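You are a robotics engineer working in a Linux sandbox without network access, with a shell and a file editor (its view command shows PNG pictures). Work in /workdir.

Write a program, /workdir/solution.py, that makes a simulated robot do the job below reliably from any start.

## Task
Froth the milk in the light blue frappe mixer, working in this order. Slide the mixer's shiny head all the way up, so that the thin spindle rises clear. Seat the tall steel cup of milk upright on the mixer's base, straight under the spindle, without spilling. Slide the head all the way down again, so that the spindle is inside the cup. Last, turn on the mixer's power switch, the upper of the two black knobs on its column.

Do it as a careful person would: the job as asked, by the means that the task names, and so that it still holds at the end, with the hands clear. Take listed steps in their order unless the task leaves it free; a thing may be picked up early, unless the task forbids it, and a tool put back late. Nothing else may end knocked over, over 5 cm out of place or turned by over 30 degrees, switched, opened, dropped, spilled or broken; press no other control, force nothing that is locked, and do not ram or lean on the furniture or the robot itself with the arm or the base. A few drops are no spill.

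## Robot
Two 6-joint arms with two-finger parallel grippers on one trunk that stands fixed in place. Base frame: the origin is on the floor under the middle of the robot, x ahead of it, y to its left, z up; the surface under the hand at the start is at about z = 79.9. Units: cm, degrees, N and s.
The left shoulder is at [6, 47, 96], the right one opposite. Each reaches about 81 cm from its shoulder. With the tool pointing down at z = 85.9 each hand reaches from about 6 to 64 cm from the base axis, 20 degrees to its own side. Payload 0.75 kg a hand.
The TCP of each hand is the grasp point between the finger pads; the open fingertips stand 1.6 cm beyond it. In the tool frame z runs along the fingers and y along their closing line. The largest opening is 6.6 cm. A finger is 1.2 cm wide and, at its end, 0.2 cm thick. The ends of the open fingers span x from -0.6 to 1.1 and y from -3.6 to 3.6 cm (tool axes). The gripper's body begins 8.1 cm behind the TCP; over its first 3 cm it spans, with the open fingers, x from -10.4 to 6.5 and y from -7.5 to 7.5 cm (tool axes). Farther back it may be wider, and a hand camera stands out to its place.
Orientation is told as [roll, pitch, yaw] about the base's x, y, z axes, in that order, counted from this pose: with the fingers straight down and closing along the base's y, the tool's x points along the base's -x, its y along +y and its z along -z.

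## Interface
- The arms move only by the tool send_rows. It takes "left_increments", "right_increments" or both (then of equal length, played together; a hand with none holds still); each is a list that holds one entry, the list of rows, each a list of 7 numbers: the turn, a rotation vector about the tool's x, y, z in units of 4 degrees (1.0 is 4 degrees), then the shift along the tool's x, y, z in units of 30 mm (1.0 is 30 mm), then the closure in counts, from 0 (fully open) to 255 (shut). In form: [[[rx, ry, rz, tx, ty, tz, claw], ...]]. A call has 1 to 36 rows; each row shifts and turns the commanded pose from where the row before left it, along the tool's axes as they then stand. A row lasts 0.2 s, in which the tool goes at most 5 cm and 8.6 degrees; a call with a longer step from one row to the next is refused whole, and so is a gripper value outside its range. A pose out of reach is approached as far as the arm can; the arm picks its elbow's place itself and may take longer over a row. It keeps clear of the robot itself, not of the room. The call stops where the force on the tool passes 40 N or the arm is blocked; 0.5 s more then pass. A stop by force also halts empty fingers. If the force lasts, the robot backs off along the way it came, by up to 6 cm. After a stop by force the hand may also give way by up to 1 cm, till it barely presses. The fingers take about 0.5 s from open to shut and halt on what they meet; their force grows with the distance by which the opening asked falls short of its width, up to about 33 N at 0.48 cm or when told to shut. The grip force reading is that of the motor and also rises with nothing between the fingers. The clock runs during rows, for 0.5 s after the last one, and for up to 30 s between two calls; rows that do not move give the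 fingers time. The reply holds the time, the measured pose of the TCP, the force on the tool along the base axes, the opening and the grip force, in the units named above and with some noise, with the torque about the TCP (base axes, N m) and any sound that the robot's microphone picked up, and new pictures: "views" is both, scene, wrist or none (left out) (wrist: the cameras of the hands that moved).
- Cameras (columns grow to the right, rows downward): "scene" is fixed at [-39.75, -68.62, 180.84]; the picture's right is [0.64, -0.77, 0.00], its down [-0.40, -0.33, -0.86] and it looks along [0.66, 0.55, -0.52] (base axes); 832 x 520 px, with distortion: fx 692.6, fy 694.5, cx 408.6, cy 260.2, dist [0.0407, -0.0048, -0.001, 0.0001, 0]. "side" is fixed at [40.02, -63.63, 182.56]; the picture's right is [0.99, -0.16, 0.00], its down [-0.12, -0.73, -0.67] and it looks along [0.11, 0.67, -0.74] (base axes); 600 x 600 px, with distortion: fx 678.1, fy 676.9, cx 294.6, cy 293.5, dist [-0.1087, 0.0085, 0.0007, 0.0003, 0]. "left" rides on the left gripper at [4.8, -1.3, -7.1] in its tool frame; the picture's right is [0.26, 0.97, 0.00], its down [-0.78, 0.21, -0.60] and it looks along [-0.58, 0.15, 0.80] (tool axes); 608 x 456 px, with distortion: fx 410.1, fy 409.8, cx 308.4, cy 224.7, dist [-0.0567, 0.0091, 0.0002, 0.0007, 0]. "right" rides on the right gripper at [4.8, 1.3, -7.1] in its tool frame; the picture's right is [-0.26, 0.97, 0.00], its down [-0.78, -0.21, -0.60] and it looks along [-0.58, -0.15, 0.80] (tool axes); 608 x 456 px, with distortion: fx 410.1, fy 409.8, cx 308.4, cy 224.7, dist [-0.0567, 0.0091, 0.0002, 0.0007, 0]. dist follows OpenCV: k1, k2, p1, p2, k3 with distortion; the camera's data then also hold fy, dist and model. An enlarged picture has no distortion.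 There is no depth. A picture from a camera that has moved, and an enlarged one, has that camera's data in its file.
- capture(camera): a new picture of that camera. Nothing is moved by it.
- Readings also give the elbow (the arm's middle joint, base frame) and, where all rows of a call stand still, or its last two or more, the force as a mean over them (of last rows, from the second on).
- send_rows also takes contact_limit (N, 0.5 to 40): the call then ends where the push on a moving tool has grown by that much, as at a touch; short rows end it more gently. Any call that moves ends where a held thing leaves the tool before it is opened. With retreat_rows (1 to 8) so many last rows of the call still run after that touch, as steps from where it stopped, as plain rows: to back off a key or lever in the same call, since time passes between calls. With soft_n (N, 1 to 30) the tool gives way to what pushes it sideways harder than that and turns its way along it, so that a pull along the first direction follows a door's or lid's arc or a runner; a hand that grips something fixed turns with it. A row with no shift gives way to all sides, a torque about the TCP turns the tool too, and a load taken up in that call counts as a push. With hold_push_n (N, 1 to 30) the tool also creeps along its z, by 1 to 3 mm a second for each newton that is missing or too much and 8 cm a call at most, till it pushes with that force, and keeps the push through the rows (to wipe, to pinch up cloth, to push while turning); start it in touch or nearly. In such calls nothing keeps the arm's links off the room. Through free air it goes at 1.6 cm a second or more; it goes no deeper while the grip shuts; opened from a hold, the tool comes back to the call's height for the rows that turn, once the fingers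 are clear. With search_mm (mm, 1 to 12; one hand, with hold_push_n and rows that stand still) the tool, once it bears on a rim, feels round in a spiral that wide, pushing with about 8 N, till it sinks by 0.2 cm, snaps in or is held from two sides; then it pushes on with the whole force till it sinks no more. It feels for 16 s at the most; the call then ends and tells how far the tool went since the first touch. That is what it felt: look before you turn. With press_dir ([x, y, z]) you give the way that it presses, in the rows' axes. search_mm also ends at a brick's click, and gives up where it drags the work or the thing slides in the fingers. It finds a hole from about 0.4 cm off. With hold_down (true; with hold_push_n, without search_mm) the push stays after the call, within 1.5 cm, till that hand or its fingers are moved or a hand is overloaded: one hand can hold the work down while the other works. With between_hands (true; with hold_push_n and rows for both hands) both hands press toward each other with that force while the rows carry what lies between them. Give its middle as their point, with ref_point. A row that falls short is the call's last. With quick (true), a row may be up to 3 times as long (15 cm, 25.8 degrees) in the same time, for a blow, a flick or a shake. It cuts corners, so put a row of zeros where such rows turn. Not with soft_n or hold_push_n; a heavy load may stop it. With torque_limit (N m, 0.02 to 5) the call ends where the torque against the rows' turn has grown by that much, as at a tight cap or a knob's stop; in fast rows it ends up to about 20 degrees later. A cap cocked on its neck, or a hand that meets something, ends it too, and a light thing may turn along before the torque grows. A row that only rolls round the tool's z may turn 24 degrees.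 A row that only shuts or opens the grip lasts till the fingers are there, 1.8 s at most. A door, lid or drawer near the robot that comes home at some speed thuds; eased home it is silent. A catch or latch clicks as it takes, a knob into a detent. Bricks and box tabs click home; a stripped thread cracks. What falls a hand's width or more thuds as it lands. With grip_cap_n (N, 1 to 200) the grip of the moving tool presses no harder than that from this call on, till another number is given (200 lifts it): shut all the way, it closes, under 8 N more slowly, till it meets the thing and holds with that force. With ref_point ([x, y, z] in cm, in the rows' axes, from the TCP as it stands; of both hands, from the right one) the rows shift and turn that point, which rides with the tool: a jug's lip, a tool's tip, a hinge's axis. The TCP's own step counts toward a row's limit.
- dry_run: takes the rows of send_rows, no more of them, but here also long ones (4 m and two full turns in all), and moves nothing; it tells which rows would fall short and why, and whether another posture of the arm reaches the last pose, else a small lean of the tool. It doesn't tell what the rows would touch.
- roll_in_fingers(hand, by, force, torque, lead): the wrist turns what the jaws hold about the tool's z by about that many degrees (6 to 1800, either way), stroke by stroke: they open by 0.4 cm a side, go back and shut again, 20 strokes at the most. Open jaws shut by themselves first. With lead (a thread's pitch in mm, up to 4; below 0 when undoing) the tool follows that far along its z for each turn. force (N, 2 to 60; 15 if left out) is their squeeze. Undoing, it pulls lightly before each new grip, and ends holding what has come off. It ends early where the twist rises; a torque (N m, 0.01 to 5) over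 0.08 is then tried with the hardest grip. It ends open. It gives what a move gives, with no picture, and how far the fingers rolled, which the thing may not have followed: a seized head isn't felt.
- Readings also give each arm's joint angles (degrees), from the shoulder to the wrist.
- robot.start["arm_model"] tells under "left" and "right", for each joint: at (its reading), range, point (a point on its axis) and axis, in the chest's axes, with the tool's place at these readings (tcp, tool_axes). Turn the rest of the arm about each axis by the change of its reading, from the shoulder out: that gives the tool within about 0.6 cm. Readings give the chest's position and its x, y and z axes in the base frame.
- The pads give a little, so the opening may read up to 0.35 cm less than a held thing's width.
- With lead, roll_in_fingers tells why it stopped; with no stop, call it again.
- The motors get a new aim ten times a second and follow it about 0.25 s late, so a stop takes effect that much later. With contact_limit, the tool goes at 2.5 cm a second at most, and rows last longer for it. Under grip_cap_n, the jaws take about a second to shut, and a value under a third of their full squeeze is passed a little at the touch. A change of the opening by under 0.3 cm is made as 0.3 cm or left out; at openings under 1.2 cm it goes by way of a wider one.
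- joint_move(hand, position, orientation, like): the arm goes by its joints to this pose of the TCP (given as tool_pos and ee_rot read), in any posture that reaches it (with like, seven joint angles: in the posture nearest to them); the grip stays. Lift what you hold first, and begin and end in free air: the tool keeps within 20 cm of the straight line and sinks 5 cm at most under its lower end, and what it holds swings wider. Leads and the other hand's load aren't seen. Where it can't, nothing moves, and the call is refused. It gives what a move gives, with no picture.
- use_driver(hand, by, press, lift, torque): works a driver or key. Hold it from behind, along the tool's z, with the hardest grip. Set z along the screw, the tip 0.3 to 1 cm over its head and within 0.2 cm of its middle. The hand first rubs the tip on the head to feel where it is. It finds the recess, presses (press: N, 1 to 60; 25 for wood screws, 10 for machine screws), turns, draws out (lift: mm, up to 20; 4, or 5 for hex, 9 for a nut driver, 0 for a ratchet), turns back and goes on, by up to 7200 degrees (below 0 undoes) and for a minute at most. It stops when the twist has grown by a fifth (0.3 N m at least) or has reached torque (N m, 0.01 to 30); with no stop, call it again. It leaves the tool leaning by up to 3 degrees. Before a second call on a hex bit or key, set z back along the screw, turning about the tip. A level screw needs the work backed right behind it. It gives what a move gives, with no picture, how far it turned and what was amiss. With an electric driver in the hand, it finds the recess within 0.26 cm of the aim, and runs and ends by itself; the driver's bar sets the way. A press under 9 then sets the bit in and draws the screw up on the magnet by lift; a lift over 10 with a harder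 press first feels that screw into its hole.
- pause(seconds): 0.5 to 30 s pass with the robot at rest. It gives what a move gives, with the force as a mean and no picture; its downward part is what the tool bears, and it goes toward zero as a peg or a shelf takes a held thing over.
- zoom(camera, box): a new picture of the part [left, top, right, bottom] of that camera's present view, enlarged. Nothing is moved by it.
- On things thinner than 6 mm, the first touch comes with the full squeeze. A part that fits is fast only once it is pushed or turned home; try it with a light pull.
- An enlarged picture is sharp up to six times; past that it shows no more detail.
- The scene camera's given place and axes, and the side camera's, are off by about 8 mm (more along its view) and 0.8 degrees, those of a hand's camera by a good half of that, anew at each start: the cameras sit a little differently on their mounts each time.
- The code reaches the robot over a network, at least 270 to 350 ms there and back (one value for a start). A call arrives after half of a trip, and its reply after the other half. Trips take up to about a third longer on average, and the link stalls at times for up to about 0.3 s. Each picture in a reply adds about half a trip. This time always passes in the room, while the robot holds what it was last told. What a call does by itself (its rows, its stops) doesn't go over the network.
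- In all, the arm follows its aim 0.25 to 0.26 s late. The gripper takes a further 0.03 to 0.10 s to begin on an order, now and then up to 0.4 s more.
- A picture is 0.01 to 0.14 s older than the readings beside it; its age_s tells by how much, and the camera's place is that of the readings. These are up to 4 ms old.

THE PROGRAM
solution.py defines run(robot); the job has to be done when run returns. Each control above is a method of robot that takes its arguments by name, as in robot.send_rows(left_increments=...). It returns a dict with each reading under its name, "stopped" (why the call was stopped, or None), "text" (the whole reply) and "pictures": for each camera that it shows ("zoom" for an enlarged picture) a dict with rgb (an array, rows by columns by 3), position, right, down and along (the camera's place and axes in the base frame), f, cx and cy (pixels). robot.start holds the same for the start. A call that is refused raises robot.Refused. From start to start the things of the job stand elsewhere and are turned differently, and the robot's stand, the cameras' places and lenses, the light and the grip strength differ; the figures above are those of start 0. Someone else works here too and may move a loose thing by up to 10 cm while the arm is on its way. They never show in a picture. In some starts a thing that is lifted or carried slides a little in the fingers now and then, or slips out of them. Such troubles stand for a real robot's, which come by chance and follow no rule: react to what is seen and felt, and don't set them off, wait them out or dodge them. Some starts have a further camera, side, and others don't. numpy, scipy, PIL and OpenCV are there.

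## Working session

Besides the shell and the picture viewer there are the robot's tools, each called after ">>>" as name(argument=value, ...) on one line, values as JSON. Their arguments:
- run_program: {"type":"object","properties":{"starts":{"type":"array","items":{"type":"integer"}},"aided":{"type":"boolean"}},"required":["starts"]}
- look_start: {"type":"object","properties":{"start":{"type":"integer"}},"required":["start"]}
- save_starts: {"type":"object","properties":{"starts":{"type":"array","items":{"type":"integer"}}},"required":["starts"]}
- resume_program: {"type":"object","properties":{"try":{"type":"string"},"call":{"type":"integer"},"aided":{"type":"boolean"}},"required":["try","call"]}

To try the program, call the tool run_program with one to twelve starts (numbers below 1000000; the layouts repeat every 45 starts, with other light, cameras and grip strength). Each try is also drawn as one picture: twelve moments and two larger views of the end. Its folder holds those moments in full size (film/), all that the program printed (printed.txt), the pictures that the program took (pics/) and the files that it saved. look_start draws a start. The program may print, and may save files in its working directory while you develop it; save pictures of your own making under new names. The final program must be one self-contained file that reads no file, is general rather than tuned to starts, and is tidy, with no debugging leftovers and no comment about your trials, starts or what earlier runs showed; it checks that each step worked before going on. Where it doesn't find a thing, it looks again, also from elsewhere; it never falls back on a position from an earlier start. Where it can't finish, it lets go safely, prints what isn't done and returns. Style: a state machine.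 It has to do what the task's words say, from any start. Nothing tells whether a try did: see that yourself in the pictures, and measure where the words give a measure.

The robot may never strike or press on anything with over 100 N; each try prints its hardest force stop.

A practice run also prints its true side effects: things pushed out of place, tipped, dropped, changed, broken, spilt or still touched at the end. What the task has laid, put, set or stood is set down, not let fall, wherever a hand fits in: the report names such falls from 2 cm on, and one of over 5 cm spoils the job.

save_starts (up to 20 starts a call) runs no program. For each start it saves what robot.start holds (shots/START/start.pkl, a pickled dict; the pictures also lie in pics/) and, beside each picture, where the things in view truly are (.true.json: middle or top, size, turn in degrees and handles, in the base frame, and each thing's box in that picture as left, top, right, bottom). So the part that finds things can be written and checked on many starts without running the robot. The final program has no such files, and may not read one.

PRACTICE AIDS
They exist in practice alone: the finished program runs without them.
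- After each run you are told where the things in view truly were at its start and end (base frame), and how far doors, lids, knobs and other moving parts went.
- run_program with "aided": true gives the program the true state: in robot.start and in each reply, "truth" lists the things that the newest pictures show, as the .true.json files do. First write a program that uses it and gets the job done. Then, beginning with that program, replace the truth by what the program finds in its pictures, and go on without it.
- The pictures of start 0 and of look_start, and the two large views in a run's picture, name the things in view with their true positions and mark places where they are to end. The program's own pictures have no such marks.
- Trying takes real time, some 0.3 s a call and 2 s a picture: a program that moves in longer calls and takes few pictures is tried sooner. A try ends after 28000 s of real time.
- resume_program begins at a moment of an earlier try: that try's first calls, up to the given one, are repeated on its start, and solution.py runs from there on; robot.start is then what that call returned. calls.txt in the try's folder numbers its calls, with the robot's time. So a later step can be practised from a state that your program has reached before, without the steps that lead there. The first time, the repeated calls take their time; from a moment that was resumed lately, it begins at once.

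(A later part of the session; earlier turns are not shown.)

```bash
cd /workdir && cat src/d_arm.py src/e_plans.py; cat t2.py vw.py sm.py sl.py p.sh
```

```text
# ---------------------------------------------------------------------------- the arm

SHOULDERS = {"left": np.array([6.0, 47.0, 96.0]), "right": np.array([6.0, -47.0, 96.0])}
UPPER_ARM, FOREARM, HAND, ELBOW_BEND = 30.59, 30.0, 20.0, 11.25
JOINT_LOW = np.array([-110, -90, 26, -168, 10, -168])
JOINT_HIGH = np.array([110, 69, 160, 168, 122, 168])
JOINT_STOPS = np.array([[-174, -103, 14, -173, -104, -173], [174, 69.5, 177, 173, 125, 173]])
STRETCHED_ELBOW = 70
JOINT_ERRORS = np.array([1.0, 0.3, 0.4, 2.6, 1.8, 2.8])
JOINT_STIFFNESS = np.array([3.8, 4.0, 14.0, 1.0, 2.0, 0.3])
MIXER_ERRORS = np.array([3.0, 3.0, 2.0, 0.35, 0.3, 1.5])
MOUNT_ERRORS = np.array([0.06, 0.06, 0.12, 0.25, 0.25, 0.25])
FINGER_BALLS = np.array([[0.4, 0.1, 1.1, 0.5], [0.3, 0.6, -0.8, 1.1], [0, 1.5, -3.5, 2.0], [0, 2.0, -6.5, 2.4]])
BODY_BALLS = np.array([[0, -5.2, -9.8, 2.4], [0, 5.2, -9.8, 2.4], [0, 0, -12, 4], [0, 0, -16, 4],
                       [4.6, 0, -8, 2.3], [-7.4, 0, -10.5, 3.3], [-4.5, 0, -13, 3]])


class GiveUp(Exception):
    """The job cannot go on."""


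class Stopped(Exception):
    """A move has ended against something."""


def links(shoulder, q):
    """The elbow, the wrist and the tool's pose in the base frame."""
    outward = heading(q[0])
    upper, fore = math.radians(q[1] + ELBOW_BEND), math.radians(q[1] + q[2])
    elbow = shoulder + UPPER_ARM * (math.sin(upper) * outward + math.cos(upper) * EZ)
    wrist = elbow + FOREARM * (math.sin(fore) * outward + math.cos(fore) * EZ)
    arm, hand = Rotation.from_euler("ZYZ", [[q[0], q[1] + q[2], 0], q[3:]], degrees=True).as_matrix()
    return elbow, wrist, frame(arm @ hand, wrist + HAND * arm @ hand[:, 2])


def solve_joints(shoulder, pose):
    """The joints for a tool pose in the base frame; the elbow is straight if it is out of reach."""
    reach = pose[:3, 3] - HAND * pose[:3, 2] - shoulder
    length = norm(reach)
    slope = math.degrees(math.acos(reach[2] / length))
    upper, fore = (math.degrees(math.acos(min(1, (a * a + length * length - b * b) / (2 * a * length))))
                   for a, b in ((UPPER_ARM, FOREARM), (FOREARM, UPPER_ARM)))
    hand = Rotation.from_euler("ZY", [bearing(reach), slope + fore], degrees=True).as_matrix().T @ pose[:3, :3]
    return np.array([bearing(reach), slope - upper - ELBOW_BEND, upper + fore + ELBOW_BEND, bearing(hand[:, 2]),
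                     bearing([hand[2, 2], norm(hand[:2, 2])]), bearing([-hand[2, 0], hand[2, 1]])])


def straight(*poses):
    """Closely spaced poses along straight lines through the given ones."""
    path = [poses[0]]
    for a, b in zip(poses, poses[1:]):
        step = untwist(inv(a) @ b)
        count = math.ceil(max(norm(step[:3]) / 1.5, norm(step[3:]) / 5, 1))
        path += [a @ twist(step * k / count) for k in range(1, count + 1)]
    return path


def detours(start, goal):
    """Paths between two postures: the direct one, then ones that draw the arm in and straighten its wrist."""
    dice, ends = np.random.default_rng(0), np.array([start, goal])
    for width in np.minimum(np.arange(200) / 15, 1):
        folded = [0, -35, dice.uniform(100, 150), 0, 12, 0]
        shares = dice.random((2, 2)) @ [[0, 1, 1, 0, 0, 0], [0, 0, 0, 0, 1, 0]]
        vias = ends + width * (shares * (folded - ends) + dice.normal(size=(2, 6)) * [6, 6, 6, 4, 8, 8])
        corners = [start, *np.clip(vias, JOINT_LOW, JOINT_HIGH), goal]
        yield np.vstack([np.linspace(a, b, 2 + int(abs((b - a) / [2, 2, 3, 6, 6, 8]).max()))[1:]
                         for a, b in zip(corners, corners[1:])])


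def spread_about(point, shift, swing):
    """Twists for errors of a pose: shifts, and turns about a point."""
    spread = np.diag([shift] * 3 + [swing] * 3)
    spread[:3, 3:] = np.cross(point, np.eye(3)).T * math.radians(swing)
    return spread


def solid(low, high, radius=0.0):
    """An obstacle: a box, widened sideways by a radius."""
    return np.r_[low, high, radius]


class Arm:
    """One arm, which learns from its camera where it truly is against the mixer."""

    def __init__(self, robot, side):
        self.robot, self.side, self.shoulder = robot, side, SHOULDERS[side]
        self.reply = robot.start
        self.home = self.goal = self.measured
        self.claw = 0
        self.sense = np.zeros(6)
        self.learnt_leads = np.zeros((2, 6))
        self.trim, self.push = np.zeros(6), np.zeros(3)
        self.command = links(self.shoulder, self.home + self.leads(self.home)[1] * [0, 1, 1, 0, 0, 0])[2]
        self.mount = self.finger_mount = self.mixer = self.first_mixer = None
        self.errors = np.zeros(18)
        self.sightings = []

    # What the arm knows

    def read(self, name):
        return np.array(self.reply[f"{self.side}_{name}"], float)

    def read_pose(self):
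        axes = Rotation.from_euler("xyz", self.read("ee_rot"), degrees=True).as_matrix() @ TOOL_DOWN
        return frame(axes, self.read("tool_pos"))

    @property
    def measured(self):
        return solve_joints(self.shoulder, self.read_pose())

    @property
    def pose(self):
        return self.pose_at(self.measured)

    @property
    def opening(self):
        return float(self.read("grip_width"))

    @property
    def root(self):
        return at(inv(self.mixer), self.shoulder)

    def pose_at(self, q):
        return inv(self.mixer) @ links(self.shoulder, q + self.errors[:6])[2]

    def joints_for(self, pose):
        return solve_joints(self.shoulder, self.mixer @ pose) - self.errors[:6]

    def facing(self, point):
        return bearing(point - self.root)

    def distance(self, point):
        return norm((point - self.root)[:2])

    def expect_mixer(self, mixer):
        self.first_mixer, self.sightings = mixer, []
        self.set_errors(np.zeros(18))

    def set_errors(self, errors):
        self.errors = errors
        self.mixer = self.first_mixer @ twist(errors[6:12])
        self.mount = twist(errors[12:]) @ self.finger_mount

    def picture(self):
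        self.reply = {**self.reply, **self.robot.capture(camera=self.side)}
        return self.reply["pictures"][self.side]

    def find_mount(self):
        """Learn how the camera sits, turning the hand for another background if need be."""
        for roll in (0, 40, -40):
            if roll:
                self.follow([self.home + [0, 0, 0, 0, 0, roll]], 3)
            self.finger_mount, share = fit_mount(self.picture(), self.side)
            if share > 0.7:
                return
        raise GiveUp(f"the {self.side} camera does not show its fingers")

    def look(self, screens):
        """A view placed in the mixer's frame. What it shows of the mixer refines the arm's errors."""
        view = View(self.picture())
        view.mask_fingers(self.finger_mount, self.opening)
        view.pose = self.pose @ self.mount
        shift, swing, reach = ((3.0, 4.0, 100), (1.0, 2.0, 40), (0.6, 1.0, 20), (0.3, 0.6, 0))[
            min(len(self.sightings), 3)]
        count, share, weights = fit_outline(view, view.paint(), lambda eye: mixer_outline(eye, screens),
                                            spread_about(view.eye, shift, swing), reach)
        if count >= (50 if reach else 20) and share > 0.55:
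            play = spread_about(view.eye, 0.06, 0.18)
            values, axes = np.linalg.eigh(weights @ inv(np.eye(6) + play @ play.T @ weights))
            self.sightings.append((self.measured, inv(view.pose), (axes * np.sqrt(abs(values))).T))
            self.calibrate()
        else:
            view.pose = self.pose @ self.mount
        return view

    def calibrate(self):
        likely = np.r_[JOINT_ERRORS, MIXER_ERRORS, MOUNT_ERRORS]

        def misfit(errors):
            self.set_errors(errors)
            return np.concatenate([errors / likely] + [
                softened(weight @ untwist(self.pose_at(q) @ self.mount @ seen), 2.5)
                for q, seen, weight in self.sightings])

        self.set_errors(least_squares(misfit, self.errors).x)

    # Planning

    def clearance(self, q, obstacles, opening, fingertips=True):
        elbow, wrist, pose = links(self.shoulder, q + self.errors[:6])
        finger = FINGER_BALLS[0 if fingertips else 2:]
        hand = np.vstack([*both_fingers(finger[:, :3], opening), BODY_BALLS[:, :3]])
        centres = at(inv(self.mixer), np.vstack([at(pose, hand), np.linspace(wrist, elbow, 7)]))[:, None]
        radii = np.r_[finger[:, 3], finger[:, 3], BODY_BALLS[:, 3], [4.2] * 7]
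        gaps = np.maximum(np.maximum(obstacles[:, :3] - centres, centres - obstacles[:, 3:6]), 0)
        sideways = np.maximum(norm(gaps[..., :2], axis=-1) - obstacles[:, 6], 0)
        return (np.hypot(sideways, gaps[..., 2]).min(1) - radii).min()

    def strain(self, path, obstacles, opening, room, fingertips=True):
        """A cost for joint values that come near their limits or within room of an obstacle."""
        path = np.array(path)
        spare = np.minimum(path - JOINT_LOW, JOINT_HIGH - path).min(0)
        if spare.min() < 0 or abs(np.diff(path, axis=0)).max(initial=0) > 100:
            return np.inf
        gap = min(self.clearance(q, obstacles, opening, fingertips) for q in path)
        if gap < 0:
            return np.inf
        cramp = np.maximum(1 - spare / [16, 16, 36, 16, 16, 16], 0) ** 2 @ [3, 3, 10, 3, 3, 3]
        return cramp + max(1 - gap / room, 0) ** 2 * 8

    def choose(self, options, obstacles, opening, room, fingertips=True):
        """Of (cost, poses) options, the poses that cost least with their strain, or None."""
        best, least = None, np.inf
        for cost, poses in sorted(options, key=lambda option: option[0]):
            if cost >= least:
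                break
            cost += self.strain([self.joints_for(pose) for pose in poses], obstacles, opening, room, fingertips)
            if cost < least:
                best, least = poses, cost
        return best

    # Moving

    def leads(self, q):
        """How far each joint's command must run ahead of it, against friction, in either sense."""
        lean = math.sin(math.radians(q[1] + ELBOW_BEND))
        return self.learnt_leads + [[-0.2, -1.75 - 1.35 * lean, -1.0, -0.2, -0.3, -0.2],
                                    [0.2, 0.05 - 0.55 * lean, -0.2, 0.2, 0.1, 0.2]]

    def levers(self, q):
        """For each joint, the tool's shift and turn (in its own axes) for one degree."""
        return np.array([untwist(inv(self.pose_at(q)) @ self.pose_at(q + step)) for step in np.eye(6) / 10]) * 10

    def bend(self, q, push):
        """How far the soft joints give way when the tool pushes with this force."""
        return np.degrees(self.levers(q)[:, :3] @ (push @ self.pose_at(q)[:3, :3]) / 100) / JOINT_STIFFNESS

    def send(self, commands):
        """Play the commanded poses, one row each."""
        rows = []
        for command in commands:
            step = untwist(inv(self.command) @ command)
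            count = math.ceil(max(norm(step[:3]) / 4.7, norm(step[3:]) / 8.2, 1))
            for k in range(count):
                row = untwist(inv(twist(step * k / count)) @ twist(step * (k + 1) / count))
                rows.append([*(row[3:] / 4).tolist(), *(row[:3] / 3).tolist(), self.claw])
            self.command = command
        for k in range(0, len(rows), 36):
            self.reply = self.robot.send_rows(**{f"{self.side}_increments": [rows[k:k + 36]]})
            if self.reply["stopped"]:
                self.rest()
                sag = self.leads(self.goal).mean(0) * [0, 1, 0, 0, 0, 0]
                self.command = links(self.shoulder, self.goal + sag)[2]
                raise Stopped(self.reply["stopped"])

    def milestones(self, path):
        """How far it is from the present goal to each of these joint values, turns counted in."""
        path = np.array([self.goal, *path])
        poses = [links(self.shoulder, q)[2] for q in path]
        steps = np.array([untwist(inv(a) @ b) for a, b in zip(poses, poses[1:])])
        return np.cumsum(1e-6 + np.max([norm(steps[:, :3], axis=1), norm(steps[:, 3:], axis=1) / 2,
                                        abs(np.diff(path, axis=0)).max(1) / 3], axis=0))

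    def glide(self, path, speed, push=None):
        """Ease through joint values at about this speed (cm a row), ending with this push on the work."""
        marks, path = np.r_[0, self.milestones(path)], np.array([self.goal, *path])
        count = math.ceil(marks[-1] / speed) + 3
        pace = np.minimum(np.minimum(np.arange(count), np.arange(count)[::-1]) + 0.5, 3)
        commands = []
        old_push, self.push = self.push, self.push if push is None else np.array(push, float)
        for share in np.cumsum(pace) / pace.sum():
            q = np.array([np.interp(share * marks[-1], marks, joint) for joint in path.T])
            self.sense = np.clip(self.sense + (q - self.goal) / 0.08, -1, 1)
            self.goal = q
            back, forth = self.leads(q)
            lead = self.trim + back + (forth - back) * (1 + self.sense) / 2
            if old_push.any() or self.push.any():
                lead += self.bend(q, old_push + share * (self.push - old_push))
            commands.append(links(self.shoulder, np.clip(q + lead, *JOINT_STOPS))[2])
        self.send(commands)

    def follow(self, path, speed, push=None):
        """Glide along the path. A stretched arm's own friction may stop it: go on while that gains ground."""
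        while True:
            to_go, opening = self.milestones(path)[-1], self.opening
            try:
                return self.glide(path, speed, push)
            except Stopped:
                passed = norm(np.array(path) - self.goal, axis=1).argmin()
                path = path[min(passed + 1, len(path) - 1):]
                left = self.milestones(path)[-1]
                if self.goal[2] > STRETCHED_ELBOW or left > to_go - 0.1 or self.opening < opening / 2:
                    raise
                if left < 0.5:
                    return None

    def line(self, *poses, speed=1.5, push=None):
        path = straight(self.pose_at(self.goal), *poses)[1:]
        self.follow([self.joints_for(pose) for pose in path], speed, push)

    def settle(self, tolerance=0.2):
        """Work off what friction has left between the tool and its goal, sparing the sticky shoulder."""
        weights, reluctance = np.repeat([1, 0.1], 3), np.diag([0.1, 20, 0.1, 0.05, 0.05, 0.05])
        goal = self.goal
        for _ in range(5):
            miss = untwist(inv(self.pose) @ self.pose_at(goal))
            if not tolerance < norm(miss[:3]) < 2.5:
                break
            step = np.linalg.lstsq(np.vstack([(self.levers(goal) * weights).T, reluctance]),
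                                   np.r_[miss * weights, np.zeros(6)], rcond=None)[0]
            self.trim += step
            self.sense = np.clip(self.sense + step / 0.25, -1, 1)
            with contextlib.suppress(Stopped):
                self.glide([goal], 1)

    def travel(self, goal, obstacles):
        """Go to joint values through free air."""
        start = self.goal
        ends = [self.clearance(q, obstacles, self.opening) for q in (start, goal)]
        best, most = None, -np.inf
        for path in detours(start, goal):
            growth = 0.25 * np.arange(-1, len(path) - 1)
            wanted = np.minimum(np.minimum(ends[0] + growth, ends[1] + growth[::-1]), 4)
            spare = min(self.clearance(q, obstacles, self.opening) - gap for q, gap in zip(path, wanted))
            if spare > most + 0.2:
                best, most = path, spare
            if most > -0.3:
                break
        if most < -2.5:
            raise GiveUp(f"the {self.side} arm has no free way")
        self.trim = np.zeros(6)
        self.follow(best, 3.5)
        self.learn_lag(self.sense * (abs(goal - start) > 3))

    def learn_lag(self, moved):
        """Put a small lag in free air down to friction, and a large one to a command that was cut short."""
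        for rows in (0, 4):
            self.send([self.command] * rows)
            miss = inv(self.pose_at(self.goal)) @ self.pose
            if norm(untwist(miss) / np.repeat([1.6, 2.4], 3)) < 1:
                self.learnt_leads += 0.4 * np.clip(self.goal - self.measured, -1, 1) * [moved < -0.9, moved > 0.9]
                return
        self.command = self.command @ miss

    def grip(self, opening):
        """Set the fingers' opening; gives the opening that they reach."""
        self.claw = round(255 * (1 - opening / FULL_OPENING))
        self.send([self.command] * 3)
        return self.opening

    def rest(self):
        """Take the place where the tool is for its goal."""
        self.goal, self.sense, self.trim = self.measured, np.zeros(6), np.zeros(6)

    def relax(self):
        """Stop pressing on whatever the tool touches."""
        self.rest()
        with contextlib.suppress(Stopped):
            self.glide([self.goal], 1, push=np.zeros(3))


# ---------------------------------------------------------------------------- plans

SEAT = np.zeros(3)
GATE = np.array([-14.5, 0.0, COUNTER])
PORCHES = np.array([[-4.4, 4.6, 0.0], [-4.4, -4.6, 0.0]])
WORKTOP = np.array([[-40.0, -30.0], [22.0, 56.0]])
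BAR_OPENING, RIM_OPENING, FIN_OPENING = 4.4, 2.8, 2.6
PUSH_HEIGHT = 4.0


def fixed_obstacles():
    """The counter, the wall, the rows of machines to either side and the mixer's body."""
    return [solid([-38, -300, -80], [30, 300, COUNTER]), solid([24, -300, -80], [99, 300, 99]),
            solid([-14.5, 38, -80], [99, 300, 65]), solid([-13, -300, -80], [99, -26.5, 42]),
            solid(*BASE), solid(*COLUMN), solid(*PANEL),
            solid(*(FIN + SPEED_KNOB)), solid(*(FIN + POWER_KNOB))]


def head_obstacles(lift):
    def round_part(low, high, radius):
        return solid(EZ * (low + lift), EZ * (high + lift), radius)

    return [round_part(19, 27, 5), round_part(27, 30, 4), round_part(1, 19, 0.3),
            solid(*(CARRIAGE + EZ * lift)), solid(*(HANDLE + EZ * lift))]


def cup_obstacle(foot, handle):
    reach = CUP_RADIUS if handle is not None else 7.2
    parts = [solid(foot, foot + EZ * CUP_HEIGHT, reach)]
    if handle is not None:
        grip = foot + 6 * heading(handle)
        parts.append(solid(grip, grip + EZ * 10.6, 1.2))
    return parts


def viewpoints(arm, target, distance, pitch, swing, rolls):
    """Options for the hand's pose that put the target in the middle of its camera's picture."""
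    for nearer, steeper, aside, roll in itertools.product(
            (0, -0.15, 0.15, 0.3, -0.4, -0.8), (0, -10, 10, 20, -20), (0, -12, 12, -25, 25), rolls):
        axes = aim(arm.facing(target) + swing + aside, pitch + steeper, roll) @ turn(EY, 36)
        pose = frame(axes, target - axes @ at(arm.mount, EZ * distance * (1 - nearer)))
        yield 4 * abs(nearer) + abs(steeper) / 12 + abs(aside) / 20 + abs(roll) / 200, [pose]


def bar_grasp(yaw, pitch, roll, lift):
    axes = turn(EY, pitch) @ aim(yaw, 0, roll)
    return frame(axes, BAR + EZ * lift - axes @ [0.4, 0, 0.2])


def levered(arm, q, place):
    """Joints that bring the held bar to a place by tipping the hand.

    The shoulder stays and the elbow gives way to the load, so that their friction helps to bear it.
    """
    pose = arm.pose_at(q)
    wanted = q[1:3] + [0, 0.12 * (place - pose[:3, 3])[2]]

    def joints(angles):
        return arm.joints_for(frame(turn(EY, angles[0]) @ pose[:3, :3] @ turn(EY, angles[1]), place))

    def misfit(angles):
        new = joints(angles)
        return np.r_[new[1:3] - wanted, np.maximum(abs(q + wrap(new - q)) - 145, 0) / 3, angles / 200]

    return joints(least_squares(misfit, [0, 0]).x)


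def bar_options(arm, lift, end):
    """Options for the hand's poses: before the bar, on it, at the end of its way and drawn back."""
    def pitch(height):
        return 29 - 3.7 * height

    for aside, roll in itertools.product((-34, -27, -20, -14, 14, 20, 27, 34), (-90, 90)):
        yaws = [arm.facing(BAR) + aside + np.sign(aside) * 0.6 * height for height in (lift, end)]
        first, last = (bar_grasp(yaw, pitch(height), roll, height) for yaw, height in zip(yaws, (lift, end)))
        yield (np.mean(yaws) / 30) ** 2 + 4 / abs(aside), [backed(first, 7), first, last, backed(last, 7)]


def rim_grasp(foot, yaw, pitch, side):
    """The pinch on the cup's rim, on its left (side 1) or right (side -1) as the hand sees it.

    A flatter hand dips in less far, or its inner finger would wedge against the rim and tilt the cup.
    """
    depth = min(2.2 * math.tan(math.radians(pitch - 10)), 2.1)
    corner = foot + 0.6 * heading(yaw) + side * 3.35 * heading(yaw + 90) + EZ * (CUP_HEIGHT - depth)
    return frame(aim(yaw, pitch), corner - aim(yaw, pitch) @ FINGER_CORNERS[2])


def off_the_rim(pose):
    """The way of the opened hand out of the cup."""
    back = -heading(bearing(pose[:, 2]))
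    return [shifted(pose, 0.8 * back + 3 * EZ), shifted(pose, 8 * back + 4.5 * EZ)]


def overhangs(foot):
    """Whether a cup set down here would topple over the base's edge."""
    return -2.5 < np.maximum(BASE[0] - foot, foot - BASE[1])[:2].max() < CUP_RADIUS + 0.7


def carry_route(start, end):
    """Places for the cup's foot: low over the counter, round the base, and onto it from the front."""
    low = EZ * 1.4
    route = [start, start + low]
    climbs = end[2] > start[2]
    last = GATE + EY * np.clip(start[1], end[1] - 3, end[1] + 3) if climbs else end
    if ray_entry(start, last[None], grown(BASE, CUP_RADIUS + 2))[0] < 1 and abs(start[1]) > BASE[1, 1]:
        route.append(GATE + low + EY * np.sign(start[1]) * 15)
    if climbs:
        return route + [last + low, last * [1, 1, 0] + EZ, end + 0.6 * EZ, end]
    return route + [end + low, end]


def carry_options(arm, start, end, handle):
    """Options for the hand's poses: two above the cup, those that hold it, and two that leave it."""
    route = carry_route(start, end)
    to_go = np.array([norm((foot - end)[:2]) for foot in route])
    for pitch, side, first, last in itertools.product(
            (58, 54, 50, 46, 42, 37, 31, 66), (-1, 1), (0, -15, 15, -28, 28, -42, 42), (0, -12, 12, -24, 24)):
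        if first * last < 0:
            continue
        pinched = arm.facing(start) + first + 90 * side
        crowding = max(0, 1 - abs(wrap(handle - pinched - 10 * side)) / 75)
        asides = last + (first - last) * np.minimum(to_go / np.clip(to_go[0], 0.01, 14), 1)
        poses = [rim_grasp(foot, arm.facing(foot) + aside, pitch, side) for foot, aside in zip(route, asides)]
        cost = ((pitch - 58) / 9) ** 2 + (abs(first) + abs(last) + abs(first - last)) / 80 + 20 * crowding
        yield cost, [*off_the_rim(poses[0])[::-1], *poses, *off_the_rim(poses[-1])]


def push_options(start, handle, opening):
    """Options for the poses in which the spread fingertips come to the cup and slide it to the seat."""
    for aside, pitch in itertools.product((0, -10, 10, -20, 20), (32, 24, 40)):
        yaw = bearing(SEAT - start) + aside
        handle_span = abs(math.sin(math.radians(handle - yaw))) * np.array([CUP_RADIUS, 7.2]) + [-0.9, 0.9]
        crowded = abs(wrap(handle - yaw)) > 90 and handle_span[0] < opening / 2 < handle_span[1]
        tips = EZ * PUSH_HEIGHT - (math.sqrt(CUP_RADIUS ** 2 - opening ** 2 / 4) + 0.2) * heading(yaw)
        last = frame(aim(yaw, pitch), tips - aim(yaw, pitch) @ FINGER_CORNERS[1])
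        yield (abs(aside) / 15 + abs(pitch - 32) / 15 + (np.inf if crowded else 0),
               [backed(shifted(last, start), 7), shifted(last, start - 1.2 * heading(yaw)),
                shifted(last, 0.7 * unit(start)), last])


def knob_options(angle):
    """Options for the hand's poses: before the power knob, rolling its fin to the stop, and drawn back."""
    tips = np.vstack(both_fingers(FINGER_CORNERS[1:3], 1.8))
    for yaw, pitch, flip in itertools.product(range(8, 45, 4), range(-10, 41, 5), (1, -1)):
        along, rolls = aim(yaw, pitch)[:, 2], []
        for turned in np.linspace(angle, KNOB_TRAVEL + 15, 5):
            closing = flip * unit(np.cross(turn(EX, turned) @ EZ, along))
            rolls.append(np.c_[np.cross(closing, along), closing, along])
        lead = max((tips @ axes[0]).max() for axes in rolls)
        poses = [frame(axes, np.r_[KNOB_DISC - lead, (POWER_KNOB - 1.1 * along)[1:]]) for axes in rolls]
        yield (yaw ** 2 + 0.6 * pitch ** 2) / 400, [backed(poses[0], 8), *poses, backed(poses[-1], 8)]


from vw import *
import time
L=pickle.load(open('runs/028_start390/log.pkl','rb'))
i=[k for k,e in enumerate(L) if 'r' in e and e['r']['t']==165.7][0]
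e=[x for x in L[:i] if x['tag']=='view'][-1]; S=SHOULDERS['right']
import re
dq=np.array(re.search(r'look %d r \d+ dq \[([^\]]*)'%e['n'],open('runs/028_start390/out.txt').read()).group(1).split(),float)
W=e['pose']@inv(e['mount'])@inv(links(S,e['q']+dq)[2]); ims=[]
first=W@links(S,L[i]['q']+dq)[2]; held=at(inv(first),[-24.7,12.6,-3])
for k,f in enumerate(['030','029']):
    r=pickle.load(open(f'runs/{f}_start390/held.pkl','rb')); hand=W@links(S,L[i+k]['q']+dq)[2]
    v=View(r['pictures']['right']); v.mask_fingers(e['mount'],r['right_grip_width']); v.pose=hand@e['mount']
    t=time.time(); s,P=held_cup(v,at(hand,FINGER_CORNERS[2]),at(hand,held)); print(s,P[:3,3],np.degrees(np.arccos(P[2,2])),time.time()-t)
    im=np.ascontiguousarray((v.rgb[...,::-1]+40*(1-v.free[...,None])).clip(0,255).astype(np.uint8))
    draw(v,im,at(P,cup_outline(at(inv(P),v.eye),np.zeros((1,3)))[0][0]),(0,255,0)); draw(v,im,cup_outline(v.eye,at(hand,held)[None])[0][0],(0,0,255)); ims.append(im)
cv2.imwrite('v/a.jpg',mont(ims,2,608,456))
import sys,pickle; sys.path.insert(0,'dev')
from main import *
from mont import mont,lab
np.set_printoptions(suppress=True,linewidth=200,precision=2)
import glob
def views(run):
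    return {e['n']:e for e in pickle.load(open(glob.glob(f'runs/{run}*')[0]+'/log.pkl','rb')) if e['tag']=='view'}
def mk(e):
    v=View(e['pic']); v.mask_fingers(e['mount'],e['w']); v.pose=e['pose']; return v
def draw(v,im,P,c):
    for p in v.project(np.array(P,float)): cv2.circle(im,tuple(int(x*16) for x in np.clip(p,-99,2000)),16,c,-1,cv2.LINE_AA,4)
if __name__=='__main__':
    V=views(sys.argv[1]); ims=[]
    for n in map(int,sys.argv[2:]):
        v=mk(V[n]); im=np.ascontiguousarray(v.rgb[...,::-1].astype(np.uint8))
        draw(v,im,mixer_outline(v.eye,V[n]['screens'])[0],(0,0,255))
        c=v.on_level(v.centre,9)
        s,f=find_cups(v,grown([c[:2]]*2,12))[0]; print(n,s,f)
        draw(v,im,cup_outline(v.eye,f[None])[0][0],(0,255,0)); draw(v,im,1.2*heading(np.arange(0,360,30))+13*EZ,(255,0,0))
        ims.append(im)
    cv2.imwrite('v/a.jpg',mont(ims,2,608,456))
import sys,re,glob
for d in sorted(glob.glob(f'runs/{sys.argv[1]}*')):
    L=open(d+'/out.txt').read().split('\n')
    C=[m for l in L for m in re.findall(r'C\[([^\]]*)\] t(\d+)',l)]
    H=[float(m) for l in L for m in re.findall(r' H(-?[\d.]+)',l)]
    K=[float(m) for l in L for m in re.findall(r' K(-?[\d.]+)',l)]
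    st=[l.split()[2] for l in L if 'stopped' in l or 'blocked' in l]
    W=[re.search(r' w ([\d.]+)',l).group(1) for l in L if 'grip<carry' in l and float(re.search(r' w ([\d.]+)',l).group(1))<2]
    sc=[float(l.split()[1]) for l in L if l.startswith('cups')]
    lf=[' '.join(l.split()[1:]) for l in L if l.startswith('lift')]
    kn=[' '.join(l.split()[1:]) for l in L if l.startswith('knob')]
    last=[l for l in L if l.startswith('cups')]
    print(d[9:],'cup',C[-1][0] if C else '','seen',last[-1][10:] if last else '','tilt',max([int(c[1]) for c in C] or [0]),'H',max(H or [0]),'K',K[-1:] ,'w',W,'minsc',min(sc or [0]),lf,kn,st)
import sys,re,glob,numpy as np
for pat in sys.argv[1:]:
  for d in sorted(glob.glob(f'runs/{pat}*')):
    out=[]
    for l in open(d+'/out.txt'):
        if 'bring_cup' in l or 'grip<carry' in l or 'set_down' in l:
            p=np.array(re.search(r'\[([^\]]*)\]',l).group(1).split(),float); m=re.search(r'C\[([^\]]*)\] t(\d+)',l)
            if not m: continue
            c=np.array(m.group(1).split(),float); w=float(re.search(r' w ([\d.]+)',l).group(1))
            out.append('|' if w>2 else '%.1f/%.2f/%s/%.1f'%(p[2]-c[2],w,m.group(2),c[2]))
    print(d[5:],' '.join(out))
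#!/bin/sh
# p.sh rundirprefix 'from pattern' count
sed -n "/$2/,\$p" runs/$1/out.txt | sed -E 's/ \((right|left) hand\): the force on the tool passed its limit at/ F/; s/\(the readings.*//; s/stopped in/STOP/; s/ H1?[0-9.]+ K0.0//' | grep -v "<look_at\|^look" | head -$3 | cut -c1-${4:-200}
```

```bash
cd /workdir && python3 sm.py 031; python3 sl.py 031; ./p.sh 031_start436 "== FIND_MIXER" 50 170; echo; ./p.sh 031_start897 "== FIND_MIXER" 45 170
```

```text
start436 cup 0.2 0.1 -0.  seen [0.02 -0.02 0. ] tilt 10 H 12.0 K [90.0] w ['0.64'] minsc 0.65 ['0.52 10.30', '0.49 12.05', '0.51 0.00'] ['174 -4', '153 88'] ['pull_bar<slide_head', 'pull_bar<slide_head', 'pull_bar<slide_head', 'pull_bar<slide_head', 'pull_bar<slide_head', 'relax<switch_on']
start574 cup 0.2 0.1 0.1 seen [0.04 0.07 0. ] tilt 5 H 12.0 K [89.7] w ['0.46', '0.51'] minsc 0.53 ['0.60 12.00', '0.51 -0.05'] ['187 2', '157 92'] ['line<switch_on', 'line<switch_on']
start620 cup -0.1 -0. -0.1 seen [-0.19 -0.16 0. ] tilt 8 H 12.0 K [90.0] w ['0.39', '0.39'] minsc 0.61 ['0.56 12.00', '0.54 0.05'] ['188 0', '170 90'] []
031_start436 | 11.1/0.64/4/-2.7 10.9/0.50/9/-1.7 10.8/0.50/9/-1.4 10.9/0.50/9/-1.2 10.9/0.50/9/1.3 10.9/0.50/10/1.8 10.9/0.50/10/1.0 10.8/0.50/10/0.8 10.8/0.50/10/0.8 10.9/0.50/10/0.8 |
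031_start574 | 11.4/0.46/2/-2.8 11.2/0.46/3/-1.2 11.3/0.46/4/-1.1 11.3/0.46/4/-2.6 11.3/0.46/4/-2.6 | | 10.9/0.51/5/-2.5 10.9/0.51/4/-1.8 10.9/0.51/5/-1.1 10.7/0.51/5/-0.6 10.8/0.51/5/-1.0 10.8/0.51/5/1.4 10.7/0.51/5/1.7 10.7/0.51/5/1.2 10.7/0.51/5/0.6 10.7/0.51/5/0.5 |
031_start620 | | 11.5/0.39/3/-2.9 11.2/0.39/3/-1.2 11.6/0.39/4/-1.6 11.6/0.39/4/-1.5 11.6/0.39/4/-2.8 11.6/0.39/4/-2.8 11.6/0.39/4/-2.8 | | 10.9/0.39/6/-2.5 10.9/0.39/7/-1.2 10.8/0.39/8/-0.8 10.8/0.39/8/1.4 10.7/0.39/8/1.5 10.6/0.39/8/0.8 10.6/0.39/8/0.8 |
== FIND_MIXER -> RAISE_HEAD
23.0 r travel<slide_head [-15. 0.1 27.6] e [-0. -0.1 0.1] F [-11 -10 -4] w 6.59 q [38 16 81 -50 36 -27] C[-23. 23.6 -3. ] t0 h-6
23.0 r learn_lag<travel [-15. 0.1 27.6] e [-0. -0.1 0.1] F [-11 -10 -4] w 6.59 q [38 16 81 -50 36 -27] C[-23. 23.6 -3. ] t0 h-6
24.7 r grip<slide_head [-15. 0.1 27.5] e [-0. -0.1 0. ] F [-11 -11 -4] w 4.4 q [38 16 81 -50 36 -27] C[-23. 23.6 -3. ] t0 h-6
26.7 r line<slide_head [-11.5 0.4 25.8] e [-0. 0.1 0.2] F [-15 -9 -3] w 4.4 q [36 23 75 -50 33 -29] C[-23. 23.6 -3. ] t0 h-6
28.8 r line<slide_head [-8.9 0.4 24.4] e [-0. 0. 0.3] F [-16 -10 -2] w 4.4 q [34 28 69 -47 33 -32] C[-23. 23.6 -3. ] t0 h-6
30.6 r grip<slide_head [-8.9 0.5 24.1] e [-0. 0.1 -0. ] F [-17 -10 0] w 1.14 q [34 28 69 -47 33 -32] C[-23. 23.6 -3. ] t0 h-6
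33.5 r pull_bar<slide_head [-9. 0.5 24.6] e [-0.1 0. -1.9] F [6 -1 -22] w 1.15 q [36 29 70 -64 36 -16] C[-23. 23.6 -3. ] t0 h-6
35.9 r pull_bar<slide_head [-9. 0.5 25.8] e [-0.1 0.1 -1.2] F [9 3 -20] w 1.15 q [38 29 71 -77 38 -4] C[-23. 23.6 -3. ] t0 h-6
38.4 r pull_bar<slide_head [-8.9 0.5 27.2] e [-0.1 0. -0.9] F [9 5 -19] w 1.15 q [38 29 72 -88 40 7] C[-23. 23.6 -3. ] t0 h-6
40.7 r pull_bar<slide_head [-8.9 0.6 28.4] e [-0.2 0. -1.2] F [4 2 -19] w 1.14 q [39 29 74 -98 41 16] C[-23. 23.6 -3. ] t0 h-6
42.9 r pull_bar<slide_head [-8.9 0.6 29.6] e [-0.2 0. -1.2] F [-6 -3 -22] w 1.14 q [39 29 75 -107 43 25] C[-23. 23.6 -3. ] t0 h-6
45.2 r pull_bar<slide_head [-8.9 0.6 30.8] e [-0.2 0. -1.2] F [5 5 -20] w 1.14 q [38 29 77 -117 44 33] C[-23. 23.6 -3. ] t0 h-6
47.5 r pull_bar<slide_head [-8.8 0.6 32.1] e [-0.1 -0. -1.1] F [-5 1 -22] w 1.1 q [37 29 78 -128 45 43] C[-23. 23.6 -3. ] t0 h-6
49.9 r pull_bar<slide_head [-8.8 0.5 33.5] e [-0.1 -0. -1. ] F [-2 2 -20] w 1.1 q [35 29 80 -140 47 52] C[-23. 23.6 -3. ] t0 h-6
52.0 r pull_bar<slide_head [-8.6 0.6 34.3] e [0.2 0. -1.6] F [-4 2 -33] w 1.06 q [34 29 80 -146 46 56] C[-23. 23.6 -3. ] t0 h-6
54.5 r pull_bar<slide_head [-8.4 0.6 34.3] e [0. 0. 0.] F [-2 -2 -1] w 1.04 q [34 29 79 -147 45 57] C[-23. 23.6 -3. ] t0 h-6 STOP row 6 (right hand): the arm was blocked 
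56.6 r pull_bar<slide_head [-8.4 0.6 34.3] e [0. 0. 0.] F [2 -1 2] w 1.02 q [34 29 79 -147 45 57] C[-23. 23.6 -3. ] t0 h-6 STOP row 7 F 40 N 
58.7 r pull_bar<slide_head [-8.4 0.6 34.3] e [0. 0. 0.] F [-1 -1 -1] w 1.02 q [34 29 79 -147 45 57] C[-23. 23.6 -3. ] t0 h-6 STOP row 7 F 40 N 
60.9 r pull_bar<slide_head [-8.2 0.6 34.3] e [0. 0. 0.] F [0 -2 0] w 0.99 q [34 29 79 -148 44 58] C[-23. 23.6 -3. ] t0 h-6 STOP row 7 F 40 N 
63.1 r pull_bar<slide_head [-8.2 0.6 34.4] e [0. 0. 0.] F [-4 -3 -2] w 0.98 q [33 29 79 -148 44 58] C[-23. 23.6 -3. ] t0 h-6 STOP row 7 F 40 N 
65.0 r relax<slide_head [-8.2 0.6 34.4] e [-0. -0. 0.] F [-15 -8 -5] w 0.98 q [33 29 79 -148 44 58] C[-23. 23.6 -3. ] t0 h-6
66.6 r grip<slide_head [-8.2 0.7 34.5] e [0. 0. 0.2] F [-10 -5 -2] w 4.38 q [33 29 79 -148 44 58] C[-23. 23.6 -3. ] t0 h-6
69.1 r line<slide_head [-14.6 0. 32.2] e [0.1 -0.1 -0. ] F [14 9 -3] w 4.38 q [37 21 98 -149 55 61] C[-23. 23.6 -3. ] t0 h-6
74.0 r learn_lag<travel [-26.3 -5.9 29.9] e [0.2 0.1 0.4] F [9 7 4] w 4.38 q [30 -6 97 -9 44 14] C[-23. 23.6 -3. ] t0 h-6
lift 0.52 10.30
== RAISE_HEAD -> RAISE_HEAD
80.8 r travel<slide_head [-15.6 0.9 33. ] e [0.2 -0. -0.2] F [-9 -10 0] w 6.58 q [43 19 92 -121 51 39] C[-23. 23.6 -3. ] t0 h-6
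80.8 r learn_lag<travel [-15.6 0.9 33. ] e [0.2 -0. -0.2] F [-9 -10 0] w 6.58 q [43 19 92 -121 51 39] C[-23. 23.6 -3. ] t0 h-6
82.4 r grip<slide_head [-15.6 1. 33. ] e [0.2 0. -0.1] F [-9 -10 0] w 4.38 q [43 19 92 -122 51 39] C[-23. 23.6 -3. ] t0 h-6
84.5 r line<slide_head [-11.8 0.5 33.8] e [0. -0.1 -0. ] F [-14 -10 -2] w 4.38 q [40 23 83 -122 46 36] C[-23. 23.6 -3. ] t0 h-6
86.5 r line<slide_head [-9. 0.3 34.3] e [-0.1 -0.1 0. ] F [-15 -10 -2] w 4.38 q [37 27 75 -120 42 33] C[-23. 23.6 -3. ] t0 h-6
88.2 r grip<slide_head [-8.9 0.3 34.2] e [-0. -0.1 -0.1] F [-16 -12 1] w 1.14 q [37 28 75 -120 43 33] C[-23. 23.6 -3. ] t0 h-6
90.7 r pull_bar<slide_head [-8.9 0.4 34.7] e [0. 0. -1.8] F [-18 -9 -22] w 1.1 q [36 28 77 -130 44 43] C[-23. 23.6 -3. ] t0 h-6
92.9 r pull_bar<slide_head [-8.9 0.4 35.6] e [0.1 0.1 -1.4] F [0 1 -17] w 1.1 q [35 28 78 -140 46 51] C[-23. 23.6 -3. ] t0 h-6
94.8 r pull_bar<slide_head [-8.9 0.4 36. ] e [0.1 0.1 -1.1] F [-2 2 -24] w 1.1 q [35 28 79 -144 46 54] C[-23. 23.6 -3. ] t0 h-6
96.6 r pull_bar<slide_head [-8.9 0.4 36. ] e [0.2 0.1 -1.2] F [0 4 -24] w 1.1 q [34 28 79 -145 46 55] C[-23. 23.6 -3. ] t0 h-6
98.3 r relax<slide_head [-8.8 0.3 35.9] e [0. -0.1 -0.1] F [-9 -6 -4] w 1.1 q [34 28 79 -145 46 55] C[-23. 23.6 -3. ] t0 h-6
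99.9 r grip<slide_head [-8.8 0.3 35.9] e [0. -0.1 -0.1] F [-4 -2 -2] w 4.4 q [34 28 79 -145 46 55] C[-23. 23.6 -3. ] t0 h-6
102.4 r line<slide_head [-15.1 -0. 33.1] e [0.2 -0. -0.3] F [14 11 -3] w 4.4 q [38 20 97 -146 57 59] C[-23. 23.6 -3. ] t0 h-6
107.3 r learn_lag<travel [-26.5 -5.9 30.3] e [0.1 0.1 -0.1] F [6 4 -1] w 4.4 q [30 -6 96 -8 46 13] C[-23. 23.6 -3. ] t0 h-6
lift 0.49 12.05
== RAISE_HEAD -> FIND_CUP
cups 0.76 [-22.96 23.61 -3. ] 0.51 [-32.48 15.76 -3. ] 0.43 [-3.72 18.92 -3. ]
cups 0.87 [-22.95 23.49 -3. ]
handle 351 9.4
== FIND_CUP -> CARRY_CUP
116.1 r learn_lag<travel [-32.3 14.7 17. ] e [0.1 0.1 -0.2] F [-6 -14 -2] w 6.59 q [65 26 76 -44 67 -28] C[-23. 23.6 -3. ] t0 h-6
cups 0.80 [-23.36 23.35 -3. ]
handle 351 2.8

== FIND_MIXER -> RAISE_HEAD
26.6 r travel<slide_head [-15. -0.7 27.4] e [-0.1 -0. -0. ] F [-10 -17 -4] w 6.6 q [54 19 76 -52 43 -23] C[-4.9 18.1 -3. ] t0 h-69
26.6 r learn_lag<travel [-15. -0.7 27.4] e [-0.1 -0. -0. ] F [-10 -17 -4] w 6.6 q [54 19 76 -52 43 -23] C[-4.9 18.1 -3. ] t0 h-69
28.3 r grip<slide_head [-15. -0.7 27.4] e [-0. -0. -0.] F [-7 -10 -2] w 4.39 q [54 19 76 -52 43 -22] C[-4.9 18.1 -3. ] t0 h-69
30.4 r line<slide_head [-11.6 -0.1 25.6] e [-0.1 0. 0.1] F [-14 -15 -4] w 4.39 q [51 25 70 -50 41 -25] C[-4.9 18.1 -3. ] t0 h-69
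32.7 r line<slide_head [-9.1 0.4 24.2] e [-0.2 0. 0. ] F [-14 -15 -4] w 4.39 q [49 30 65 -50 40 -25] C[-4.9 18.1 -3. ] t0 h-69
34.3 r grip<slide_head [-9. 0.4 24.2] e [-0.1 0.1 0.1] F [-12 -14 0] w 1.32 q [49 30 65 -50 39 -26] C[-4.9 18.1 -3. ] t0 h-69
36.8 r pull_bar<slide_head [-9.2 0.5 24.9] e [-0.1 0. -1.8] F [5 2 -19] w 1.32 q [51 30 66 -64 42 -15] C[-4.9 18.1 -3. ] t0 h-69
39.1 r pull_bar<slide_head [-9.2 0.5 26.1] e [-0.3 0. -1.2] F [4 1 -19] w 1.35 q [53 30 68 -74 43 -7] C[-4.9 18.1 -3. ] t0 h-69
41.4 r pull_bar<slide_head [-9.3 0.5 27.1] e [-0.3 0.1 -1.4] F [-2 -3 -19] w 1.39 q [53 30 69 -84 44 1] C[-4.9 18.1 -3. ] t0 h-69
43.7 r pull_bar<slide_head [-9.3 0.5 28.2] e [-0.4 0.1 -1.3] F [-7 -4 -19] w 1.39 q [54 30 71 -92 45 8] C[-4.9 18.1 -3. ] t0 h-69
46.0 r pull_bar<slide_head [-9.4 0.5 29.1] e [-0.4 0.1 -1.5] F [-2 4 -18] w 1.39 q [54 31 73 -101 46 15] C[-4.9 18.1 -3. ] t0 h-69
48.2 r pull_bar<slide_head [-9.4 0.5 30.2] e [-0.3 0.1 -1.3] F [-7 0 -20] w 1.39 q [53 30 74 -109 48 21] C[-4.9 18.1 -3. ] t0 h-69
50.5 r pull_bar<slide_head [-9.4 0.5 31.3] e [-0.3 0.1 -1.3] F [-4 3 -19] w 1.39 q [53 30 75 -118 49 27] C[-4.9 18.1 -3. ] t0 h-69
52.8 r pull_bar<slide_head [-9.3 0.5 32.6] e [-0.2 0. -1.1] F [-6 0 -20] w 1.39 q [51 30 77 -128 50 34] C[-4.9 18.1 -3. ] t0 h-69
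55.3 r pull_bar<slide_head [-9.2 0.4 34. ] e [-0. -0. -1.] F [-1 2 -18] w 1.35 q [50 30 78 -139 51 41] C[-4.9 18.1 -3. ] t0 h-69
57.4 r pull_bar<slide_head [-8.8 0.5 34.5] e [0.4 0. -1.9] F [-1 4 -31] w 1.16 q [48 30 78 -145 49 45] C[-4.9 18.1 -3. ] t0 h-69
59.5 r pull_bar<slide_head [-8.7 0.5 34.5] e [0.4 0. -2.3] F [-1 3 -34] w 1.12 q [48 30 78 -147 49 46] C[-4.9 18.1 -3. ] t0 h-69
62.0 r pull_bar<slide_head [-8.5 0.6 34.6] e [0. 0. 0.] F [0 0 -2] w 1.09 q [47 30 78 -147 48 46] C[-4.9 18.1 -3. ] t0 h-69 STOP row 6 F 40 N 
64.3 r pull_bar<slide_head [-8.5 0.6 34.6] e [0. 0. 0.] F [-1 0 -3] w 1.09 q [47 30 78 -147 48 46] C[-4.9 18.1 -3. ] t0 h-69 STOP row 8 F 40 N 
66.4 r pull_bar<slide_head [-8.4 0.6 34.6] e [0. 0. 0.] F [2 -1 0] w 1.06 q [47 30 78 -148 48 47] C[-4.9 18.1 -3. ] t0 h-69 STOP row 6 F 40 N 
68.6 r pull_bar<slide_head [-8.4 0.6 34.6] e [0. 0. 0.] F [-1 -1 -2] w 1.06 q [47 30 78 -148 47 47] C[-4.9 18.1 -3. ] t0 h-69 STOP row 7 F 40 N 
70.3 r relax<slide_head [-8.4 0.6 34.6] e [-0. -0. 0.] F [-1 1 -2] w 1.06 q [47 30 78 -147 48 47] C[-4.9 18.1 -3. ] t0 h-69
72.4 r grip<slide_head [-8.4 0.6 34.6] e [-0. 0. 0.] F [1 2 -1] w 4.46 q [47 30 78 -148 48 47] C[-4.9 18.1 -3. ] t0 h-69
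74.9 r line<slide_head [-14.2 -1.3 31.8] e [0.3 -0. -0. ] F [14 14 -3] w 4.46 q [51 23 96 -148 59 50] C[-4.9 18.1 -3. ] t0 h-69
80.2 r learn_lag<travel [-26.4 -12.3 29.6] e [0.2 0.2 -0.2] F [-8 -9 -9] w 4.46 q [43 -12 101 -8 45 11] C[-4.9 18.1 -3. ] t0 h-69
lift 0.58 10.50
== RAISE_HEAD -> RAISE_HEAD
87.0 r travel<slide_head [-15.6 -0. 33. ] e [0.2 -0.1 -0.2] F [-7 -15 -1] w 6.6 q [59 23 84 -112 57 24] C[-4.9 18.1 -3. ] t0 h-69
87.0 r learn_lag<travel [-15.6 -0. 33. ] e [0.2 -0.1 -0.2] F [-7 -15 -1] w 6.6 q [59 23 84 -112 57 24] C[-4.9 18.1 -3. ] t0 h-69
88.7 r grip<slide_head [-15.6 0.1 33.1] e [0.2 -0. -0.1] F [-9 -16 -3] w 4.39 q [59 23 84 -112 57 24] C[-4.9 18.1 -3. ] t0 h-69
90.7 r line<slide_head [-11.9 0.2 34. ] e [0. -0. 0.] F [-13 -15 -3] w 4.39 q [55 27 76 -112 52 22] C[-4.9 18.1 -3. ] t0 h-69
93.0 r line<slide_head [-9. 0.5 34.6] e [-0. 0.1 0.1] F [-14 -16 -3] w 4.39 q [53 31 68 -111 48 18] C[-4.9 18.1 -3. ] t0 h-69
94.7 r grip<slide_head [-8.9 0.5 34.5] e [0. 0.1 0. ] F [-13 -13 0] w 1.16 q [53 31 68 -110 48 18] C[-4.9 18.1 -3. ] t0 h-69
97.0 r pull_bar<slide_head [-8.8 0.5 35.6] e [0. -0. -1.3] F [-6 -1 -18] w 1.12 q [52 31 69 -119 49 24] C[-4.9 18.1 -3. ] t0 h-69
99.0 r pull_bar<slide_head [-8.8 0.5 36. ] e [0.1 -0. -1.2] F [-2 1 -18] w 1.12 q [52 31 70 -124 50 28] C[-4.9 18.1 -3. ] t0 h-69
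101.1 r pull_bar<slide_head [-8.8 0.5 36. ] e [0.1 -0. -1.2] F [0 1 -17] w 1.12 q [51 32 71 -128 51 32] C[-4.9 18.1 -3. ] t0 h-69
102.8 r relax<slide_head [-8.8 0.5 36. ] e [0.1 0. -0. ] F [2 1 -1] w 1.12 q [51 32 71 -128 50 32] C[-4.9 18.1 -3. ] t0 h-69
104.5 r grip<slide_head [-8.7 0.5 35.9] e [0.1 0. -0.1] F [0 2 -2] w 4.42 q [51 32 71 -128 50 32] C[-4.9 18.1 -3. ] t0 h-69
107.0 r line<slide_head [-15. -0.3 33.3] e [0.2 -0.1 -0.2] F [13 17 -2] w 4.42 q [56 24 88 -129 61 37] C[-4.9 18.1 -3. ] t0 h-69
111.7 r learn_lag<travel [-26.4 -12.5 30.6] e [0.1 -0. -0. ] F [10 10 7] w 4.42 q [43 -12 100 -8 47 9] C[-4.9 18.1 -3. ] t0 h-69
lift 0.59 12.05
== RAISE_HEAD -> FIND_CUP
cups 0.40 [20.57 30.05 -3. ] 0.35 [11.76 1.72 0. ] 0.33 [12.17 -5.42 0. ]
cups 0.40 [20.1 29.98 -3. ]Traceback (most recent call last):
  File "/workdir/sm.py", line 3, in <module>
    L=open(d+'/out.txt').read().split('\n')
      ~~~~^^^^^^^^^^^^^^
FileNotFoundError: [Errno 2] No such file or directory: 'runs/031_start666/out.txt'
Traceback (most recent call last):
  File "/workdir/sl.py", line 5, in <module>
    for l in open(d+'/out.txt'):
             ~~~~^^^^^^^^^^^^^^
FileNotFoundError: [Errno 2] No such file or directory: 'runs/031_start666/out.txt'
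```

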